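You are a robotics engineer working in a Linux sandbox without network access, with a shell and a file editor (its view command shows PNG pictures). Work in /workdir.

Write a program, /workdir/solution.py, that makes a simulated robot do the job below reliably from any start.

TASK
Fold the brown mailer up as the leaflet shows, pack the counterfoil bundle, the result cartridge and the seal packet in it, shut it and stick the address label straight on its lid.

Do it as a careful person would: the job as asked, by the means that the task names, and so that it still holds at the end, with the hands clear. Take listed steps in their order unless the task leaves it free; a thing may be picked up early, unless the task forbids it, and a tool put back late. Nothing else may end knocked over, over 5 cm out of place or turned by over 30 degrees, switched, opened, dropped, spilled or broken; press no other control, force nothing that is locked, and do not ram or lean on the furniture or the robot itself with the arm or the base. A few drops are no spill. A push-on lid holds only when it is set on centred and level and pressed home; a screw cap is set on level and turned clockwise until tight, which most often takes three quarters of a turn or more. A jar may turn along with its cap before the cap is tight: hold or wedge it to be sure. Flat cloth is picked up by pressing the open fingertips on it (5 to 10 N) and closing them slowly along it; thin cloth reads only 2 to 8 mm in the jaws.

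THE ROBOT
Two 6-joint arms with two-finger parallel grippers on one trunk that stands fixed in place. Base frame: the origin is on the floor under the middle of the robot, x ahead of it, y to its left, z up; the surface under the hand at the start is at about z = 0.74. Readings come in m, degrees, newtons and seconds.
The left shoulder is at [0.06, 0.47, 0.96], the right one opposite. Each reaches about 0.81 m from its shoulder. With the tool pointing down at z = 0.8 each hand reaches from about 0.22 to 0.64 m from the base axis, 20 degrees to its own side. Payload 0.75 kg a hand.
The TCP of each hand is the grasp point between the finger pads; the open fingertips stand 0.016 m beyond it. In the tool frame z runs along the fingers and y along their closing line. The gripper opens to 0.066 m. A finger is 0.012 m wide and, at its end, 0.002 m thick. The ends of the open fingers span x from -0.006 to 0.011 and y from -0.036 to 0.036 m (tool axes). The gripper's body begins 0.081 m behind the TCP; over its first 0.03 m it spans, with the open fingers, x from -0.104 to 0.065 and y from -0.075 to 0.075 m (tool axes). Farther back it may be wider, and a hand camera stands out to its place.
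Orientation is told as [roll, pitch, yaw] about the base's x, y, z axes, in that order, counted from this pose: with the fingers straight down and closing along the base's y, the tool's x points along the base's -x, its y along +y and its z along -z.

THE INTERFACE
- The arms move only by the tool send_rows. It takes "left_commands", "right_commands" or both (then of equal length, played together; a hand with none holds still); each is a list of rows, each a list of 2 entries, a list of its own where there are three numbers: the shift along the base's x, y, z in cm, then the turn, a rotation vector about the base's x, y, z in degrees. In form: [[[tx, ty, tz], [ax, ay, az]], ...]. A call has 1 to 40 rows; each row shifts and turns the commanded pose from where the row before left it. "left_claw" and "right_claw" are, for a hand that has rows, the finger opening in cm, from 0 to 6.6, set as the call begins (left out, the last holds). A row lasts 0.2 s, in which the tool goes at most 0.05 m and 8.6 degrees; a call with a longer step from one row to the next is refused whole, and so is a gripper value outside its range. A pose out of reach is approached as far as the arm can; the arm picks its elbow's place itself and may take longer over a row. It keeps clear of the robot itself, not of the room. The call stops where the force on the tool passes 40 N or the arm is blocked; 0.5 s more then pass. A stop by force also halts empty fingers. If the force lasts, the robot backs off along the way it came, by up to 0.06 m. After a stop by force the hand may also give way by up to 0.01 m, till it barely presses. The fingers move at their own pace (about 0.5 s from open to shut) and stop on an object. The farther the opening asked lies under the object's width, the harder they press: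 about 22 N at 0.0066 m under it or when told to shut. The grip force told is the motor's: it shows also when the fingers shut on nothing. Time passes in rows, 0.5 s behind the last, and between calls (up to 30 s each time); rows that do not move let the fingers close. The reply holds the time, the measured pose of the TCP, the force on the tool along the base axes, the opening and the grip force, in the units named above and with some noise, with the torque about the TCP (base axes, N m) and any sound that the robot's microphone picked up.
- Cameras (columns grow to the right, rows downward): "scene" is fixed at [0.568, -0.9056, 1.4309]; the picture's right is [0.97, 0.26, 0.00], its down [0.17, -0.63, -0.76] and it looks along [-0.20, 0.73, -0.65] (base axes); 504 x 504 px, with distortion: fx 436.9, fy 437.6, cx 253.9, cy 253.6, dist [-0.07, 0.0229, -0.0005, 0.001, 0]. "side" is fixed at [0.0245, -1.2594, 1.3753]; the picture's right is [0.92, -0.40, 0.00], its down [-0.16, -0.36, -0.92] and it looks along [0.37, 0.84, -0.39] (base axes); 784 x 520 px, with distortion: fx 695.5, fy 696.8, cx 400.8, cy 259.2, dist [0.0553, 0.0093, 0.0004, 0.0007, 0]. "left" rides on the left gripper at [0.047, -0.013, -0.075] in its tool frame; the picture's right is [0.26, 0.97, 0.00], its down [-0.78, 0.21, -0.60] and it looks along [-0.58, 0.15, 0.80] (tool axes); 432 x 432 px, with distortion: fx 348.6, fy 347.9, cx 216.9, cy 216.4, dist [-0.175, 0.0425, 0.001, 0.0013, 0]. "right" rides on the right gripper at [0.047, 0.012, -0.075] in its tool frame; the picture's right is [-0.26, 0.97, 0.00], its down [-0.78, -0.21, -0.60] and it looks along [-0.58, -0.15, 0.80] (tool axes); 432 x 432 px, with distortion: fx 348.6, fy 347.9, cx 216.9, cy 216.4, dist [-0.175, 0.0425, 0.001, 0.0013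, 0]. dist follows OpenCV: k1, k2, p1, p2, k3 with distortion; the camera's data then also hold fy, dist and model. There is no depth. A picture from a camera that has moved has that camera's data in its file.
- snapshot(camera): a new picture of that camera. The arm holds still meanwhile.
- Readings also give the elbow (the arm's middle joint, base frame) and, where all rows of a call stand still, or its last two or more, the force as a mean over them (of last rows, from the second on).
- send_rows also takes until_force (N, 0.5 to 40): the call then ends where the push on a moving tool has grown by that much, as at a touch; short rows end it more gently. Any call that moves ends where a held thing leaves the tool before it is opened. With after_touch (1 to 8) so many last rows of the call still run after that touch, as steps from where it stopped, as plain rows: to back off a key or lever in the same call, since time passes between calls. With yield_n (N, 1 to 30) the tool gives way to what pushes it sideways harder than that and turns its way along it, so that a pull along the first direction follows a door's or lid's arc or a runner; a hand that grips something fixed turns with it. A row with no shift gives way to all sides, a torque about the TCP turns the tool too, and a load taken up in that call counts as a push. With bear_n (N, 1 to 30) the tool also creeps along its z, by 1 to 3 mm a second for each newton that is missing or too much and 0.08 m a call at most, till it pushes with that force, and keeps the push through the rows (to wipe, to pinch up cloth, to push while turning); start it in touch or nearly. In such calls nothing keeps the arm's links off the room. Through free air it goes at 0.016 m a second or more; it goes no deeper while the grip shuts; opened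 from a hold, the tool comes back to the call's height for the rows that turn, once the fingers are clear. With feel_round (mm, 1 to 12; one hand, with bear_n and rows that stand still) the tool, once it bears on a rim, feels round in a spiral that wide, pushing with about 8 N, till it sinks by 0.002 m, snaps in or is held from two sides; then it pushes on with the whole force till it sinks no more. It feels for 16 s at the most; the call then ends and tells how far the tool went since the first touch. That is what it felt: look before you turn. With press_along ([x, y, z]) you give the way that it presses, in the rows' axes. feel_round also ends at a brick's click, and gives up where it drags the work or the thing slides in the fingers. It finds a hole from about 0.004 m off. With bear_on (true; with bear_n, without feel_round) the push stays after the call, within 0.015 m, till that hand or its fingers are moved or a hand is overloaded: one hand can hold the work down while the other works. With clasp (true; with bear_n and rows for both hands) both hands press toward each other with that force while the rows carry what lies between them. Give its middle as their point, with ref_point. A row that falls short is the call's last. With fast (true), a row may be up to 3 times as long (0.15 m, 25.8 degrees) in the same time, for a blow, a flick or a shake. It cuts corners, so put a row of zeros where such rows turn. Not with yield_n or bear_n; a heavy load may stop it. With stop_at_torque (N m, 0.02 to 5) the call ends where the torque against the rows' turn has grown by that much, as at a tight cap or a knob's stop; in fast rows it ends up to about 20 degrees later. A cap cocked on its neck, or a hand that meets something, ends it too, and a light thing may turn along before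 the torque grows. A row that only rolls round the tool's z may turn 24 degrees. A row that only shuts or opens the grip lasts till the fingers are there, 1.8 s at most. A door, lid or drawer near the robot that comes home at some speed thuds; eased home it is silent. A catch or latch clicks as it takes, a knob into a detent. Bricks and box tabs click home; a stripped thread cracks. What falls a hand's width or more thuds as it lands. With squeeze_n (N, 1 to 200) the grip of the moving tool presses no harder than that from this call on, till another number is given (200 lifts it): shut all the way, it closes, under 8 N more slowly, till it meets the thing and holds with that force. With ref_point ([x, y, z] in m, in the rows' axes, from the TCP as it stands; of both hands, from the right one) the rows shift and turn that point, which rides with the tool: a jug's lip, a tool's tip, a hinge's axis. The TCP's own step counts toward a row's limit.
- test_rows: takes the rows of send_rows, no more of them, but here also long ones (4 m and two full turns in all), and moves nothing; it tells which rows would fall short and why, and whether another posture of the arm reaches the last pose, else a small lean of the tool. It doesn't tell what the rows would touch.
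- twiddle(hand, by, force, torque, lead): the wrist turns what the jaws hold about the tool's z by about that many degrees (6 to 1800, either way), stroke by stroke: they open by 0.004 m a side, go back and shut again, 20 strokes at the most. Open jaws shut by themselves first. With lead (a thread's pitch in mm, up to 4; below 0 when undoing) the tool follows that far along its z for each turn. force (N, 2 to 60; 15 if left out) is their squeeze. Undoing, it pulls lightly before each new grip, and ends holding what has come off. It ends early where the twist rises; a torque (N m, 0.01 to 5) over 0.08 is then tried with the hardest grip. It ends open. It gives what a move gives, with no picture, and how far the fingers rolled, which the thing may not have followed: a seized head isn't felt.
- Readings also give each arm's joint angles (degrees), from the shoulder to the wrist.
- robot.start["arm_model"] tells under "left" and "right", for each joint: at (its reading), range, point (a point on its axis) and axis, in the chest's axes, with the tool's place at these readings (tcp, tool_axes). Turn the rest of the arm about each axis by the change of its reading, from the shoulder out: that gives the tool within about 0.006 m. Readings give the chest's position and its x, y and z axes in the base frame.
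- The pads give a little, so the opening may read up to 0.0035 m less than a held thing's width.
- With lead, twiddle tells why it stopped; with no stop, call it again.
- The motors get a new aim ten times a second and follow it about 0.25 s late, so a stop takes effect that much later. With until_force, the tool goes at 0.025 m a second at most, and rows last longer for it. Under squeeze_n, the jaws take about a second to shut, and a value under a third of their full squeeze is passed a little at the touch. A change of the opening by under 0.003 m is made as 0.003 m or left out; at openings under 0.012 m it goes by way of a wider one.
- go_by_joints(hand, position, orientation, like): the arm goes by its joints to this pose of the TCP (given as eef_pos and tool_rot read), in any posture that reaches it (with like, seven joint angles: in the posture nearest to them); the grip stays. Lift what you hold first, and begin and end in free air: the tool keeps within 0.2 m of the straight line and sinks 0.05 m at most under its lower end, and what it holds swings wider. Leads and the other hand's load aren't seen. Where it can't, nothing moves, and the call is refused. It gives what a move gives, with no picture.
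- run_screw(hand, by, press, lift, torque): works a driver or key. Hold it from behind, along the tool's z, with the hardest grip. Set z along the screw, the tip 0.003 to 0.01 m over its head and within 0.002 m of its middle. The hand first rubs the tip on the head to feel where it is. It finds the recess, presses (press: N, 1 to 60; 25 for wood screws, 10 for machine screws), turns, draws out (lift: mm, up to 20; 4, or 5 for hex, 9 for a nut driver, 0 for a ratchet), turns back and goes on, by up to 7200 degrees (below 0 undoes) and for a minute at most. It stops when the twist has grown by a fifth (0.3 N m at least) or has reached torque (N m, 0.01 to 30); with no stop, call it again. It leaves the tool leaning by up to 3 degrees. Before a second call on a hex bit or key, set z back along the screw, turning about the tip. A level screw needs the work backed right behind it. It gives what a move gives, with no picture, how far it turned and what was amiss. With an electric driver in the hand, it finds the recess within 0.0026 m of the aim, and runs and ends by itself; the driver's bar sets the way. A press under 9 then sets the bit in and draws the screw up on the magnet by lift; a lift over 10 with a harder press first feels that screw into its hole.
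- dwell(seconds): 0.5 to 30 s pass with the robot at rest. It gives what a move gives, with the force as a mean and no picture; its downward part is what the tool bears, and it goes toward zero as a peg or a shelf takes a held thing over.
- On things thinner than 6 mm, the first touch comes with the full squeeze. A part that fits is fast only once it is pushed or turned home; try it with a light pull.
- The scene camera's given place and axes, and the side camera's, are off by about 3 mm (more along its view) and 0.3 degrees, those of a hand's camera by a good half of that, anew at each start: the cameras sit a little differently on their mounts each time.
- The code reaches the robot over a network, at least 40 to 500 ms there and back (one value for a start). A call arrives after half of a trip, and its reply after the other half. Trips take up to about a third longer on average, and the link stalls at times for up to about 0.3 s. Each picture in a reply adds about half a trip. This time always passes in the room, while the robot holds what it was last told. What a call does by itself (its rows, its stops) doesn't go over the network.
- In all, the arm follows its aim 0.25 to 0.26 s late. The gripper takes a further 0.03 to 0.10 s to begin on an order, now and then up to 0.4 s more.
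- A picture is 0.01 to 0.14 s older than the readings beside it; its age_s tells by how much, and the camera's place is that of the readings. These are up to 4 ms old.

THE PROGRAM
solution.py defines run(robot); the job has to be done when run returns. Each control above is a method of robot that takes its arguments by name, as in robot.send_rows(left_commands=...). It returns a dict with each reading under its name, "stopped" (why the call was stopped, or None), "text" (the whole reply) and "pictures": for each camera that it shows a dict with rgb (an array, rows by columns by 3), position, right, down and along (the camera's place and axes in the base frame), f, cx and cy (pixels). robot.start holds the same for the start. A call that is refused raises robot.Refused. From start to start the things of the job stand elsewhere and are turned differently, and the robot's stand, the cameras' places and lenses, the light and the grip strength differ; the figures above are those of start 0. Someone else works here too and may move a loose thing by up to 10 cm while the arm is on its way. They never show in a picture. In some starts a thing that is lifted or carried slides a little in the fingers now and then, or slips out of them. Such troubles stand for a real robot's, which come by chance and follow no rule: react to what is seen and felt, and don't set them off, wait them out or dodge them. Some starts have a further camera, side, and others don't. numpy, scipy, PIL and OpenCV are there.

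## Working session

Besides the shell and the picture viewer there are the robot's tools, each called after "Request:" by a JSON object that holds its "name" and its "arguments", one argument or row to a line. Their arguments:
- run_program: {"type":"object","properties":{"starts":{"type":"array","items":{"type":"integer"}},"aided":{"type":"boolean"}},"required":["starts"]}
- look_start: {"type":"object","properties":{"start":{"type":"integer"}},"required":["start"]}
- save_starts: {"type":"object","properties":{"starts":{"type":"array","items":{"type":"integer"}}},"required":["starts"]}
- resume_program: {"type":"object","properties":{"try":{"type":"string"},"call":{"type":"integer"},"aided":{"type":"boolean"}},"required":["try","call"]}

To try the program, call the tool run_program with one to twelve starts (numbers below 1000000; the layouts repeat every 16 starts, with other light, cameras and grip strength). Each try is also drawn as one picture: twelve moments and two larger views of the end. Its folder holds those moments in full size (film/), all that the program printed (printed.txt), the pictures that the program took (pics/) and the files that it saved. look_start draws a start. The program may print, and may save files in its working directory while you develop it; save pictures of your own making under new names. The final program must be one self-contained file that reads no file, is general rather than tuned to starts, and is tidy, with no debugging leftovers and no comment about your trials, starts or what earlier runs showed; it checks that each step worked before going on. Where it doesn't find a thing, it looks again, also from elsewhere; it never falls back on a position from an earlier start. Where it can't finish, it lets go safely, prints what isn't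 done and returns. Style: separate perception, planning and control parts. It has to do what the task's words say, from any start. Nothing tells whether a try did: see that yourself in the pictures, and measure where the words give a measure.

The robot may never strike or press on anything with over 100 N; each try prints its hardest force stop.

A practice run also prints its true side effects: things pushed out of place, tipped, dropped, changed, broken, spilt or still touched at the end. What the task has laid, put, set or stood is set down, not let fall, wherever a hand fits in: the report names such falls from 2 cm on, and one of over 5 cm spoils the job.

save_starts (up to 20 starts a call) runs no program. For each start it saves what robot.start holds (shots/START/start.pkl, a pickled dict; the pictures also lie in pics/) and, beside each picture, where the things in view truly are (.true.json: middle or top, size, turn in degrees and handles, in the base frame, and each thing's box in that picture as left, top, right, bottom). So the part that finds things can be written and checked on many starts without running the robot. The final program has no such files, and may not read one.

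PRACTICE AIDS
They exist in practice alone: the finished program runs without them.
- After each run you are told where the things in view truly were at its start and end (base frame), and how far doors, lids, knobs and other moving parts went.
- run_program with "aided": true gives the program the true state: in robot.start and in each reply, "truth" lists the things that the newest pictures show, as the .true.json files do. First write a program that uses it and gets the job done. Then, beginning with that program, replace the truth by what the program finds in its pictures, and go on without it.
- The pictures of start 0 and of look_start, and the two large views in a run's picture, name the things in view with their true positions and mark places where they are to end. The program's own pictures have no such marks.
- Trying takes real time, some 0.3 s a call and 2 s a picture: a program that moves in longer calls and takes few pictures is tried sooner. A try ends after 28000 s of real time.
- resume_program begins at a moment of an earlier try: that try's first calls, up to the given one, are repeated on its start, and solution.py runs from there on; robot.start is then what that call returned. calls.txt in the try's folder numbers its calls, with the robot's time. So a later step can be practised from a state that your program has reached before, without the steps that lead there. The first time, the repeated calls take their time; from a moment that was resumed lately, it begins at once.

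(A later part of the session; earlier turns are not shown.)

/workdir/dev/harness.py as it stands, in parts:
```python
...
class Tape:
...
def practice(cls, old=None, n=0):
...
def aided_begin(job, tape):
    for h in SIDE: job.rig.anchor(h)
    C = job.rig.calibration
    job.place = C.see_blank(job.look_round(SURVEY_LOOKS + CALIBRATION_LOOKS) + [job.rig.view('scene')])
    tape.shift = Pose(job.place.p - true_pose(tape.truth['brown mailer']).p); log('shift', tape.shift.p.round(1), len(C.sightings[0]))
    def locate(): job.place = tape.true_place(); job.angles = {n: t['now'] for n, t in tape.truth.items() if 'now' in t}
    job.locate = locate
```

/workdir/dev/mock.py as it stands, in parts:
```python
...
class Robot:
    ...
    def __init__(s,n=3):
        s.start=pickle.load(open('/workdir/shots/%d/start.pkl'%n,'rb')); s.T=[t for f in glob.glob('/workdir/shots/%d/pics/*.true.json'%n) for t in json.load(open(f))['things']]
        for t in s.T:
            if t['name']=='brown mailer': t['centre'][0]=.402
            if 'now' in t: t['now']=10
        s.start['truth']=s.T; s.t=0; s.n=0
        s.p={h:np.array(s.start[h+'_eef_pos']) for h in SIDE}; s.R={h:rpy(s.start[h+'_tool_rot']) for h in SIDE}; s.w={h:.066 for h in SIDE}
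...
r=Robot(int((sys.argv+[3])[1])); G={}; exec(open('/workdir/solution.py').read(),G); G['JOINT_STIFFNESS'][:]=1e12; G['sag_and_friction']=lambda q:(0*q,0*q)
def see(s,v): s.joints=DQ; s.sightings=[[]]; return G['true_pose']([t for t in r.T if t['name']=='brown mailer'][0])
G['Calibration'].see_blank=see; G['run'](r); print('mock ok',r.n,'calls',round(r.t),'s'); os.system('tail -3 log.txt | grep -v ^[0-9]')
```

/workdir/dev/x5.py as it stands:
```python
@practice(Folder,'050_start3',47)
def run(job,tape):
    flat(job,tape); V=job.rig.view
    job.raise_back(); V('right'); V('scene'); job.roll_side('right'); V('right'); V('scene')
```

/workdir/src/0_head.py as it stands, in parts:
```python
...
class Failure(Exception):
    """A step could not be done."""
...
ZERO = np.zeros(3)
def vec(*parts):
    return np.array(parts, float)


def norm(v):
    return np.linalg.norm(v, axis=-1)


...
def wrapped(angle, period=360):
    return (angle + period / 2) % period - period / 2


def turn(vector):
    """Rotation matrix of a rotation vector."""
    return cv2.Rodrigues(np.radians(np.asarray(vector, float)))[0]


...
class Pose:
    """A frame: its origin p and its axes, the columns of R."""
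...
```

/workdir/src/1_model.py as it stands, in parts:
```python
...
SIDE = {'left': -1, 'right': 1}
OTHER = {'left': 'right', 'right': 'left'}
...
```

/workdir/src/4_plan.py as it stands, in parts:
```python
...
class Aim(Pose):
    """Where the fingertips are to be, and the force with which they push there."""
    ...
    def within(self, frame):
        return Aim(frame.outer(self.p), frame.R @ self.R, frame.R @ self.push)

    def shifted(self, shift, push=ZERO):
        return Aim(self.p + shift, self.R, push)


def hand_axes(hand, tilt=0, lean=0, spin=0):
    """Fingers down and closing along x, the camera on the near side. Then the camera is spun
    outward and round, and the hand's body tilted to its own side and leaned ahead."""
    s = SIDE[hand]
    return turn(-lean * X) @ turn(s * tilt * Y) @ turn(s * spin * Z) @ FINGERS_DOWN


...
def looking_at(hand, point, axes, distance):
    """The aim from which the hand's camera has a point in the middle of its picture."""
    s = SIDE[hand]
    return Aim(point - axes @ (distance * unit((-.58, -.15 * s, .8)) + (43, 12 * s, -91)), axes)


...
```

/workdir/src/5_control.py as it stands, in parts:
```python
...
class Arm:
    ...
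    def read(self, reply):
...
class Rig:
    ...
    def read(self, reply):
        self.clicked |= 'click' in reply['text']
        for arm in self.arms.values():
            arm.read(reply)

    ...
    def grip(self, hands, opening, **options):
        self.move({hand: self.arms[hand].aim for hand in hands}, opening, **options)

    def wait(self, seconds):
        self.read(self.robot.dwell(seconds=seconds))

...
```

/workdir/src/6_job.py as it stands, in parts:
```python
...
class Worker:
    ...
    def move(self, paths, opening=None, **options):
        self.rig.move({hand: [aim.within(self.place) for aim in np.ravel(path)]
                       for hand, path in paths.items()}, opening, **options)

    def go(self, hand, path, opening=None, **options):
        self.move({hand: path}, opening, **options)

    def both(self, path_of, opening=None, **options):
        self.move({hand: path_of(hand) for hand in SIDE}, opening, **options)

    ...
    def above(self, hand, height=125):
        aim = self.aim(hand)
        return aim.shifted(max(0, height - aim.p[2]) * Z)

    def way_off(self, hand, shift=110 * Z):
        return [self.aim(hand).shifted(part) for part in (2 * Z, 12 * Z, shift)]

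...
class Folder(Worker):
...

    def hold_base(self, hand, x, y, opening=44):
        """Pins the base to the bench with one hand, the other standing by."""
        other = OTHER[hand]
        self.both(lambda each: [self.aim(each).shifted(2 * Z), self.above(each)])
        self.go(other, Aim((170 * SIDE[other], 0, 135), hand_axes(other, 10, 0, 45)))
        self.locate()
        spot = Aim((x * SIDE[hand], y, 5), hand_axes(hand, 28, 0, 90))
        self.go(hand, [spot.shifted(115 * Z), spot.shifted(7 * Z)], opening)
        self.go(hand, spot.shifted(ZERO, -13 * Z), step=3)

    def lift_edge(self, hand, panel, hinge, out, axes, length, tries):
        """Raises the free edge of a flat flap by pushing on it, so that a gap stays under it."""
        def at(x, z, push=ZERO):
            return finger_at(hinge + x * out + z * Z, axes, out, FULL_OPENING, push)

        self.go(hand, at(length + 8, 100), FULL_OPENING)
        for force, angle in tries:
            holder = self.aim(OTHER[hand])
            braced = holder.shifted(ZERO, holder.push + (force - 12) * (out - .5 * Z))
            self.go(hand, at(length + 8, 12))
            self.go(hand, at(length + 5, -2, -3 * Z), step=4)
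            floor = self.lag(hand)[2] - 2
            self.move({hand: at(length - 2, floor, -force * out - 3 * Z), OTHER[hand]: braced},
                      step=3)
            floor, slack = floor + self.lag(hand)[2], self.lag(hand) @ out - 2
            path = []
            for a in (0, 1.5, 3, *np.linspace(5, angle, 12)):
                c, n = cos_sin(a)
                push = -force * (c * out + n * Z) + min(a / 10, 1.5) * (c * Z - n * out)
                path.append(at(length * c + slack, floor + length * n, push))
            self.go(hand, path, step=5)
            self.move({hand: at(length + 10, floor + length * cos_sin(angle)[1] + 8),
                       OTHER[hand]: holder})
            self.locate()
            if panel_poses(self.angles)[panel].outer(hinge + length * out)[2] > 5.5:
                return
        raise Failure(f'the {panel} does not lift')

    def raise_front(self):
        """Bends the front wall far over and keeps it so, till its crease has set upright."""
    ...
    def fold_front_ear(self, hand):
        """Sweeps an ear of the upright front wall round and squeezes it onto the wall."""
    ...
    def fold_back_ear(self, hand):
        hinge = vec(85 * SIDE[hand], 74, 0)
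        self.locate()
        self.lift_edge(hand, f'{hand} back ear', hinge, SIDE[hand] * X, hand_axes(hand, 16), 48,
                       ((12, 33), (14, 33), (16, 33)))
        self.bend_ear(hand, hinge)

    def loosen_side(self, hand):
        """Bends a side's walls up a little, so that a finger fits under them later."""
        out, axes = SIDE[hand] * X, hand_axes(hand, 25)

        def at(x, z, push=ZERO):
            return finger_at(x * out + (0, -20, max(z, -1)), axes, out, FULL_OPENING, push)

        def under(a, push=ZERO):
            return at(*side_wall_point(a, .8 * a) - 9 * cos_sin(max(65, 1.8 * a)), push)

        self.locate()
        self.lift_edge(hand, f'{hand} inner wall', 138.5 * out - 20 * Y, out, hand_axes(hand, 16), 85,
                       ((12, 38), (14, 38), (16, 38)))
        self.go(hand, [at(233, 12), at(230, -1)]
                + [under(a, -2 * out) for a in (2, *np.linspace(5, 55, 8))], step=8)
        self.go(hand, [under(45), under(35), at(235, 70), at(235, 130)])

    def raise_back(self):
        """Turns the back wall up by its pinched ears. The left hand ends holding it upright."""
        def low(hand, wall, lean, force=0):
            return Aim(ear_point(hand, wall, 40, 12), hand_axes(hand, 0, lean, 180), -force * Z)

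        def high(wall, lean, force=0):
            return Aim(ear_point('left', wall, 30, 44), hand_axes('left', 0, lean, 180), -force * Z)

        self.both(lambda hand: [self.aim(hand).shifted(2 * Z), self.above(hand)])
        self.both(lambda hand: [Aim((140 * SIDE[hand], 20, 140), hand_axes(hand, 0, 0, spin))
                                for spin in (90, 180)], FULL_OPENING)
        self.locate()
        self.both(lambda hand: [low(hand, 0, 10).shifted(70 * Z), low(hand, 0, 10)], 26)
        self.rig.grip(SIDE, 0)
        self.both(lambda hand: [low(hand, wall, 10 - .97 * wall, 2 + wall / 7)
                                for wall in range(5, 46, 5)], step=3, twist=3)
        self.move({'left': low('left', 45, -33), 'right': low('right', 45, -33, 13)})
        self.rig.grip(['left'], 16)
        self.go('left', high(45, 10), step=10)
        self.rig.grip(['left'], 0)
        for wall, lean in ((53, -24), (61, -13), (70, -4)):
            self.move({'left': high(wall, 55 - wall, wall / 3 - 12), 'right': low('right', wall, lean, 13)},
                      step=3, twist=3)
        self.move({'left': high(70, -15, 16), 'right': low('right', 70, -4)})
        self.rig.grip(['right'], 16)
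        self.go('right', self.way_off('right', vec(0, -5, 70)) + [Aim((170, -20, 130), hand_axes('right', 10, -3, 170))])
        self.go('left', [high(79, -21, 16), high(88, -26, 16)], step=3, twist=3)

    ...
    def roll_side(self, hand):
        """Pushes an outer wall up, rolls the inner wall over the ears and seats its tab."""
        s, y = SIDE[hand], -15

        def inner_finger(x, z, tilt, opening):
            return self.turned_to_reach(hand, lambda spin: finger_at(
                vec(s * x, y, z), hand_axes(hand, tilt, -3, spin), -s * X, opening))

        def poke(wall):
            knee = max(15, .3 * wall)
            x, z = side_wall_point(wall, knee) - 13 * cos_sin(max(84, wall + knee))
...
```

```bash
cd /workdir && python3 - <<'EOF'
s=open('src/6_job.py').read()
a=s.index("    def hold_base"); b=s.index("    def lift_edge")
s=s[:a]+'''    def slide_to(self, goal):
        """Slides the blank over the bench under the fingertips of both hands."""
        for _ in range(6):
            self.rise()
            self.locate()
            start, twist = self.place, np.clip(wrapped(goal.yaw - self.place.yaw), -50, 50)
            if norm(goal.p - start.p) < 7 and abs(twist) < 2.5:
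                return

            def press(hand, part, height, force=0):
                frame = Pose(start.p + part * (goal.p - start.p), turn((part - .5) * twist * Z))
                return Aim((95 * SIDE[hand], 10, height), hand_axes(hand, 15), -force * Z).within(frame)

            def pull(hand, part):
                aim, way = press(hand, part, 4), press(hand, 1, 4).p - press(hand, 0, 4).p
                return aim.shifted(5 * way / max(norm(way), 10), -5 * Z)

            self.rig.move({hand: [press(hand, 0, 125), press(hand, 0, 14)] for hand in SIDE}, 12)
            self.rig.move({hand: press(hand, 0, 4, 5) for hand in SIDE}, step=4)
            self.rig.move({hand: [pull(hand, part) for part in (.25, .5, .75, 1)] for hand in SIDE},
                          step=8, twist=4)
        raise Failure('the blank does not slide to the work place')

    def hold_base(self, hand, x, y, opening=50, tilt=15):
        """Pins the base to the bench with one hand, the other standing by."""
        other = OTHER[hand]
        self.rise()
        self.go(other, Aim((190 * SIDE[other], 0, 135), hand_axes(other, 10, 0, 45)))
        self.locate()
        spot = Aim((x * SIDE[hand], y, 5), hand_axes(hand, tilt, 0, 90))
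        self.go(hand, [spot.shifted(115 * Z), spot.shifted(7 * Z)], opening)
        self.go(hand, spot.shifted(ZERO, -13 * Z), step=3)

'''+s[b:]
s=s.replace('''    def way_off(''','''    def rise(self):
        self.both(lambda hand: [self.aim(hand).shifted(2 * Z), self.above(hand)])

    def way_off(''')
s=s.replace('''        self.both(lambda hand: [self.aim(hand).shifted(2 * Z), self.above(hand)])
        self.both(lambda hand: [Aim''','''        self.rise()
        self.both(lambda hand: [Aim''')
s=s.replace("(0, -20, max(z, -1))","(0, 22, max(z, -1))").replace("138.5 * out - 20 * Y","138.5 * out + 22 * Y")
open('src/6_job.py','w').write(s)
EOF
cat > dev/x4.py <<'EOF'
def flat(job,tape):
    V=job.rig.view
    aided_begin(job,tape); job.both(lambda h:Aim((150*SIDE[h],0,130),hand_axes(h,12))); job.slide_to(Pose.flat(0,403,0))
    job.raise_front(); job.slide_to(Pose.flat(0,375,0)); V('scene')
    job.hold_base('right',70,30); V('left'); job.fold_back_ear('left')
    job.hold_base('left',70,4,42); V('right'); job.fold_back_ear('right')
    for h in ('right','left'):
        job.hold_base(OTHER[h],30,45); V(h); job.fold_front_ear(h); V(h); job.loosen_side(h)
EOF
sed -i "s/@practice.*/@practice(Folder)/" dev/x5.py
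python3 - <<'EOF'
s=open('/workdir/dev/mock.py').read()
s=s.replace("G['Calibration'].see_blank=see;","""_slide=G['Folder'].slide_to
def slide(s,goal):
    t=[t for t in r.T if t['name']=='brown mailer']; rise=s.rise; n=[0]
    def count():
        rise(); n[0]+=1
        if n[0]==2:
            for u in t: u['centre'][:2]=[goal.p[1]/1000,-goal.p[0]/1000]; u['yaw']=goal.yaw-90
            s.rig.wait(1)
    s.rise=count; _slide(s,goal); s.rise=rise
G['Folder'].slide_to=slide
G['Calibration'].see_blank=see;""").replace("t['centre'][0]=.402","pass")
open('/workdir/dev/mock.py','w').write(s)
EOF
./build x4 x5; python3 dev/mock.py
```

```text
near platform 41 left 22
hands near 54 8 dummy rail
hands near 72 3 f- dummy
hands near 73 3 f- dummy
hands near 113 7 dummy f+
hands near 138 7 f- dummy
hands near 169 8 rail rail
mock ok 186 calls 372 s
```

```bash
cd /workdir && sed -i "s/'right',70,30/'right',70,20/" dev/x4.py && sed -i 's/(0, 22, max/(0, 10, max/; s/out + 22 \* Y/out + 10 * Y/' src/6_job.py && ./build x4 x5; python3 dev/mock.py
```

```text
near platform 41 left 22
hands near 54 8 dummy rail
hands near 72 7 plate dummy
hands near 73 6 plate dummy
hands near 138 10 f- dummy
hands near 169 8 rail rail
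mock ok 186 calls 372 s
```

Request:
{"name": "run_program", "arguments": {
  "starts": [3],
  "aided": true
}}

```text
start 3: the program ran to its end; ended at 360 s after 184 calls; force stops 0; side effects: returns box left back ear is still touched; picture: runs/052_start3/film.png
truly, at the start (base frame, m): brown mailer middle [0.337, -0.001, 0.741], turned -89.0 degrees; counterfoil bundle middle [0.413, 0.277, 0.748], turned 15.0 degrees; brown mailer inside top [0.341, -0.001, 0.743], turned -89.0 degrees; result cartridge middle [0.472, 0.382, 0.748], turned -10.0 degrees; seal packet middle [0.528, 0.241, 0.748], turned 38.0 degrees; address label middle [0.43, -0.353, 0.815], turned -99.0 degrees; brown mailer left inner wall middle [0.334, 0.191, 0.741], turned to -0.0 degrees (shut 90.0, open 0.0); brown mailer right front ear middle [0.255, -0.11, 0.741], turned to -0.0 degrees (shut 90.0, open 0.0); brown mailer front wall middle [0.253, -0.002, 0.741], turned to -0.0 degrees (shut 90.0, open 0.0); brown mailer right outer wall middle [0.338, -0.122, 0.741], turned to -0.0 degrees (shut 90.0, open 0.0); brown mailer left wall top middle [0.335, 0.156, 0.741], turned to -0.0 degrees (shut 90.0, open 0.0); brown mailer right wall top middle [0.338, -0.158, 0.741], turned to -0.0 degrees (shut 90.0, open 0.0); brown mailer right inner wall middle [0.339, -0.193, 0.741], turned to -0.0 degrees (shut 90.0, open 0.0); brown mailer right back ear middle [0.42, -0.108, 0.741], turned to 0.0 degrees (shut 90.0, open 0.0); brown mailer left outer wall middle [0.335, 0.12, 0.741], turned to -0.0 degrees (shut 90.0, open 0.0); brown mailer left back ear middle [0.418, 0.107, 0.741], turned to 0.0 degrees (shut 90.0, open 0.0)
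truly, at the end (base frame, m): brown mailer middle [0.376, -0.001, 0.742], turned -88.0 degrees; counterfoil bundle middle [0.411, 0.281, 0.748], turned 16.0 degrees; brown mailer inside top [0.38, -0.001, 0.743], turned -88.0 degrees; result cartridge middle [0.472, 0.382, 0.748], turned -10.0 degrees; seal packet middle [0.528, 0.241, 0.748], turned 38.0 degrees; address label middle [0.43, -0.353, 0.815], turned -99.0 degrees; brown mailer left back ear middle [0.403, 0.086, 0.774], turned to 87.2 degrees (shut 90.0, open 0.0); brown mailer left front ear middle [0.343, 0.083, 0.773], turned to 90.3 degrees (shut 90.0, open 0.0); brown mailer left outer wall middle [0.371, 0.117, 0.755], turned to 23.9 degrees (shut 90.0, open 0.0); brown mailer right wall top middle [0.379, -0.086, 0.807], turned to 79.5 degrees (shut 90.0, open 0.0); brown mailer left lid wing middle [0.431, 0.102, 0.856], turned to 0.1 degrees (shut 90.0, open 0.0); brown mailer left wall top middle [0.37, 0.15, 0.77], turned to 10.9 degrees (shut 90.0, open 0.0); brown mailer right front ear middle [0.349, -0.087, 0.773], turned to 89.4 degrees (shut 90.0, open 0.0); brown mailer left inner wall middle [0.369, 0.177, 0.792], turned to 4.0 degrees (shut 90.0, open 0.0); brown mailer right lid wing middle [0.438, -0.1, 0.856], turned to 0.0 degrees (shut 90.0, open 0.0); brown mailer right inner wall middle [0.379, -0.082, 0.776], turned to 99.8 degrees (shut 90.0, open 0.0)
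truly, parts that move: brown mailer left inner wall turns from 90 (shut) to 0 (open) degrees: -0 at the start, -0 to 17 on the way, 4 at the end; brown mailer right front ear turns from 90 (shut) to 0 (open) degrees: -0 at the start, -27.8 to 172 on the way, 89.4 at the end; brown mailer front wall turns from 90 (shut) to 0 (open) degrees: -0 at the start, -0.1 to 148.3 on the way, 80.2 at the end; brown mailer right outer wall turns from 90 (shut) to 0 (open) degrees: -0 at the start, -0 to 90.7 on the way, 90.4 at the end; brown mailer left wall top turns from 90 (shut) to 0 (open) degrees: -0 at the start, -0 to 29.4 on the way, 10.9 at the end; brown mailer right wall top turns from 90 (shut) to 0 (open) degrees: -0 at the start, -0 to 84.9 on the way, 79.5 at the end; brown mailer right inner wall turns from 90 (shut) to 0 (open) degrees: -0 at the start, -0 to 111.3 on the way, 99.8 at the end; brown mailer right back ear turns from 90 (shut) to 0 (open) degrees: 0 at the start, 0 to 172 on the way, 90.1 at the end
```

```bash
cd /workdir && ./lg | cut -c1-170 | grep -v '| $' | grep -v -e bend_ear -e lift_edge -e fold_fron -e raise_fro -e loosen; ls runs | tail -1
```

```text
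3 look_roun |L -285,-55,264 e-1,-1,0 F3,5,1 w66 |R 280,-64,263 e0,1,0 F-3,4,2 w66 | box=1,337,1
shift [3.6 1.1 0. ] 15
25 flat |L -151,1,129 e-1,-1,-1 F5,5,-2 w66 |R 150,-2,130 e0,-1,0 F-4,4,-2 w66 | box=5,338,1
29 slide_to |L -93,10,5 e2,-8,1 F-7,-8,13 w12 |R 95,10,5 e0,-6,1 F6,-8,12 w12 | box=0,401,0
30 rise |L -96,15,126 e-2,0,1 F1,0,-3 w12 |R 97,15,124 e1,1,-1 F-1,1,-3 w12 | box=0,403,0
wall 146.06708968962835
53 rise |L -44,-61,126 e1,-1,1 F0,0,1 w36 |R 0,59,127 e0,1,2 F-2,2,-2 w60 | rfe=-13 box=0,403,0
56 slide_to |L -100,4,5 e-5,3,1 F4,6,0 w12 |R 99,6,5 e4,5,1 F-3,7,1 w12 | fw=88 box=1,379,0
57 rise |L -96,-1,124 e0,-3,-1 F1,1,-5 w12 |R 95,1,125 e0,-1,0 F-1,1,-4 w12 | box=1,378,0
114 rise |L -32,41,126 e-2,-2,1 F1,1,-4 w50 |R 206,9,143 e1,0,-1 F0,0,2 w66 | row=26 rwt=6
139 rise |L -206,11,144 e-1,1,0 F0,1,2 w66 |R 30,43,127 e0,-1,2 F0,2,-4 w50 | low=25 lwt=11
143 raise_bac |L -87,35,37 e-1,-3,-1 F3,2,0 w2 |R 85,34,37 e0,-2,-1 F-5,4,6 w2 | bw=43 box=2,379,1
144 raise_bac |L -86,35,38 e0,-3,-1 F-1,0,-4 w2 |R 85,34,37 e1,-2,-1 F1,0,6 w2 | bw=42
148 raise_bac |L -86,60,54 e-1,-1,0 F8,8,1 w2 |R 84,28,34 e0,-3,-1 F3,-3,15 w2 | rbe=91 bw=49 box=2,378,1
149 raise_bac |L -86,53,55 e-1,-1,1 F5,5,4 w2 |R 84,23,28 e0,-4,-3 F3,-4,14 w2 | bw=57
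150 raise_bac |L -86,44,55 e-1,-1,2 F5,3,8 w2 |R 85,18,21 e1,-5,-5 F2,-3,11 w2 | bw=66
152 raise_bac |R 86,19,23 e1,-2,-3 F0,-1,1 w16 | rbe=89 box=2,378,2
154 raise_bac |L -86,33,51 e-1,1,4 F5,3,12 w2 | bw=80
157 roll_side |R 215,-23,46 e0,-2,0 F2,-3,3 w16 | bw=81 box=2,379,2
158 roll_side |R 82,-14,115 e3,0,-1 F3,-5,1 w16 | riw=15 rwt=12 box=2,378,1
159 roll_side |R 70,-13,90 e0,1,1 F4,-3,4 w56 | riw=25 row=90 rwt=28
160 roll_side |R 65,-14,77 e0,1,2 F2,-2,3 w63 | rbe=92 rfe=92 rwt=41 bw=82
161 roll_side |R 64,-16,57 e0,0,1 F0,-1,4 w63 | rbe=89 rfe=89 rwt=64
162 roll_side |R 65,-13,47 e1,0,0 F3,-4,4 w59 | riw=27 rwt=76
163 roll_side |R 66,-12,42 e0,1,2 F4,-4,3 w50 | rfe=93 riw=35 rwt=81 fw=81
164 roll_side |R 71,-12,37 e0,2,2 F3,-4,3 w39 | riw=50 rwt=83 bw=83 box=1,378,1
165 roll_side |R 75,-12,35 e0,1,2 F3,-2,2 w30 | riw=63 fw=82
166 roll_side |R 78,-13,31 e-1,0,1 F3,-2,3 w26 | rfe=89 riw=73 box=0,378,1
167 roll_side |R 77,-15,22 e-2,-1,0 F4,-3,2 w29 | rwt=85
169 roll_side |R 85,-13,10 e1,3,1 F-7,5,-1 w8 | lbe=91 riw=111 rwt=69 bw=85 box=-4,381,1
170 roll_side |R 84,-14,12 e-2,1,1 F-9,5,-1 w8 | lbe=89 box=0,379,1
171 roll_side |R 84,-13,11 e0,0,0 F-7,5,1 w8 | box=2,377,1
172 roll_side |R 85,-13,10 e1,-1,-1 F-5,2,4 w8 | bw=86 box=2,376,1
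175 roll_side |R 87,-17,3 e4,-6,-8 F-8,4,12 w13 | lbe=87 riw=109 rwt=71 box=4,376,1
176 roll_side |R 85,-16,9 e4,-3,-2 F-1,1,-3 w12 | box=5,376,2
180 roll_side |R 85,-17,68 e1,-1,0 F5,-5,10 w0 | riw=100 rwt=79 fw=83 box=5,377,2
181 roll_side |R 85,-17,68 e1,-1,0 F4,-3,16 w0 | fw=88
   !! ['heard: click']
052_start3
```

```bash
cd /workdir
python3 - <<'EOF'
s=open('src/6_job.py').read()
s=s.replace("s, y = SIDE[hand], -15","s, y = SIDE[hand], -10")
s+='''
    def hold_wall(self, hand, y, z=48):
        """Grips a finished side wall from above and bears down on it."""
        spot = Aim((84.5 * SIDE[hand], y, z), hand_axes(hand, 0, -27, 180))
        self.go(hand, [self.above(hand), spot.shifted(vec(0, -15, 45)), spot], 28)
        self.rig.grip([hand], 0)
        self.go(hand, spot.shifted(ZERO, -10 * Z))

    def let_go(self, hand):
        self.go(hand, self.aim(hand).shifted(ZERO))
        self.rig.grip([hand], 26)
        self.go(hand, [self.aim(hand).shifted(vec(0, -10, 60)),
                       Aim((170 * SIDE[hand], -30, 130), hand_axes(hand, 10, -3, 170))])
'''
open('src/6_job.py','w').write(s)
EOF
cat > dev/x5.py <<'EOF'
def boxed(job,tape):
    flat(job,tape); V=job.rig.view
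    job.raise_back(); V('right'); V('scene'); job.roll_side('right'); V('right'); V('scene')
    job.locate(); job.hold_wall('right',20); job.let_go('left'); V('left'); V('scene'); job.roll_side('left'); V('left'); V('scene')
    job.let_go('right')
EOF
cat > dev/x6.py <<'EOF'
@practice(Folder,'052_start3',156)
def run(job,tape):
    boxed(job,tape); V=job.rig.view
    for ang,pt,d in (((10,-10,170),(70,0,40),260),((30,0,90),(60,0,60),300),((60,0,90),(60,0,120),280),((85,0,90),(60,40,220),260),((85,0,20),(60,110,160),260),((10,-20,20),(90,0,100),300),((0,10,30),(90,-40,30),380)):
        job.both(lambda h:looking_at(h,vec(*pt)*(SIDE[h],1,1),hand_axes(h,*ang),d),66,rest=1); V('left'); V('right')
    V('scene')
EOF
./build x4 x5 x6; python3 dev/mock.py | tail -5; tail -8 tmp/mock/log.txt
```

```text
fast joint 240 left [ 47.  -8. 138.  65.  18. -32.] [ 54.  -9. 136.  24.  17.  12.]
fast joint 240 right [ 46.  -9. 140.  69.  16. -30.] [ 53. -11. 137.  28.  15.  14.]
fast joint 240 left [ 54.  -9. 136.  24.  17.  12.] [ 61.  -9. 133.  -4.  24.  42.]
fast joint 240 right [ 53. -11. 137.  28.  15.  14.] [ 60. -11. 134.   0.  22.  44.]
mock ok 247 calls 445 s
225 let_go |R 170,-30,130 e0,0,0 F0,0,0 w26 | 
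226 run |L -135,81,163 e0,0,0 F1,1,-1 w66 |R 135,81,163 e0,0,0 F0,0,0 w66 | 
229 run |L -248,-33,124 e0,0,0 F1,1,-1 w66 |R 248,-33,124 e0,0,0 F0,0,0 w66 | 
232 run |L -235,-30,83 e0,0,0 F1,1,-1 w66 |R 235,-30,83 e0,0,0 F0,0,0 w66 | 
235 run |L -186,13,123 e0,0,0 F1,1,-1 w66 |R 186,13,123 e0,0,0 F0,0,0 w66 | 
238 run |L -178,-1,159 e0,0,0 F1,1,-1 w66 |R 178,-1,159 e0,0,0 F0,0,0 w66 | 
241 run |L -129,-176,190 e0,0,0 F1,1,-1 w66 |R 129,-176,190 e0,0,0 F0,0,0 w66 | 
244 run |L -140,-177,271 e0,0,0 F1,1,-1 w66 |R 140,-177,271 e0,0,0 F0,0,0 w66 | 
```

```bash
cd /workdir && wc -l src/* dev/*.py && cat build lg
```

```text
# NOTES (working notes, not part of the solution)
Leaflet: 1 flat; 2 front+back walls up; 3 ears in; 4 outer side walls up; 5 inner walls rolled in (tabs click); 6 lid wings + tuck flap folded; 7 lid shut (wings+flap INSIDE); 8 label on lid, long side (75) across the lid depth, ~22 mm right of middle.
Mailer frame (truth yaw = direction of +x "right"; +y towards lid): base +-.088 x +-.0515; ears hinge x=+-.085; outer wall .088-.153; top .153-.160; inner .160-.2236;
back wall y .0515-.1165; lid .1165-.2163 (+-.077); tuck .2163-.274. card ~3mm. table z=.74
Items: bundle(pink) 85x45x16, cartridge(blue) 68x44x17, packet(green) 75x36x16; label 55x75 at z=.815 on feeder (120x118x75), overhanging to the robot side.
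shots/0..15 = save_starts of all 16 layouts (all layouts now count as "shown"). start 13 has mailer yaw +43, others -120..-39. start 3, 15 are near (0.335,0,-90).
API: snapshot reply has only pictures/truth (no readings); send_rows reply has no pictures. run_program reply prints tail of stdout -> log to file instead.
   132 src/0_head.py
    98 src/1_model.py
   241 src/2_see.py
    53 src/4_plan.py
   178 src/5_control.py
   311 src/6_job.py
   115 dev/base.py
    24 dev/box.py
    18 dev/cl.py
    42 dev/coll.py
   132 dev/ctl.py
    22 dev/e1.py
    22 dev/e10.py
     9 dev/e11.py
    23 dev/e12.py
    14 dev/e13.py
    17 dev/e14.py
    12 dev/e15.py
    20 dev/e16.py
    37 dev/e17.py
    58 dev/e18.py
    17 dev/e19.py
    22 dev/e2.py
    20 dev/e3.py
    19 dev/e4.py
    34 dev/e5.py
    24 dev/e6.py
    30 dev/e7.py
    25 dev/e8.py
    29 dev/e9.py
    60 dev/flatfit.py
    63 dev/harness.py
    55 dev/kin.py
    24 dev/lib.py
    53 dev/mock.py
     7 dev/show.py
    60 dev/steps.py
    11 dev/view.py
     5 dev/x1.py
     5 dev/x2.py
    12 dev/x3.py
     8 dev/x4.py
     5 dev/x5.py
     6 dev/x6.py
  2172 total
#!/bin/bash
cd /workdir; if [ -z "$1" ]; then cat src/*.py > solution.py; else cat src/*.py dev/harness.py $(for a in "$@"; do echo dev/$a.py; done) > solution.py; fi; python3 -m py_compile solution.py
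cat $(ls -d /workdir/runs/* | tail -1)/log.txt
```

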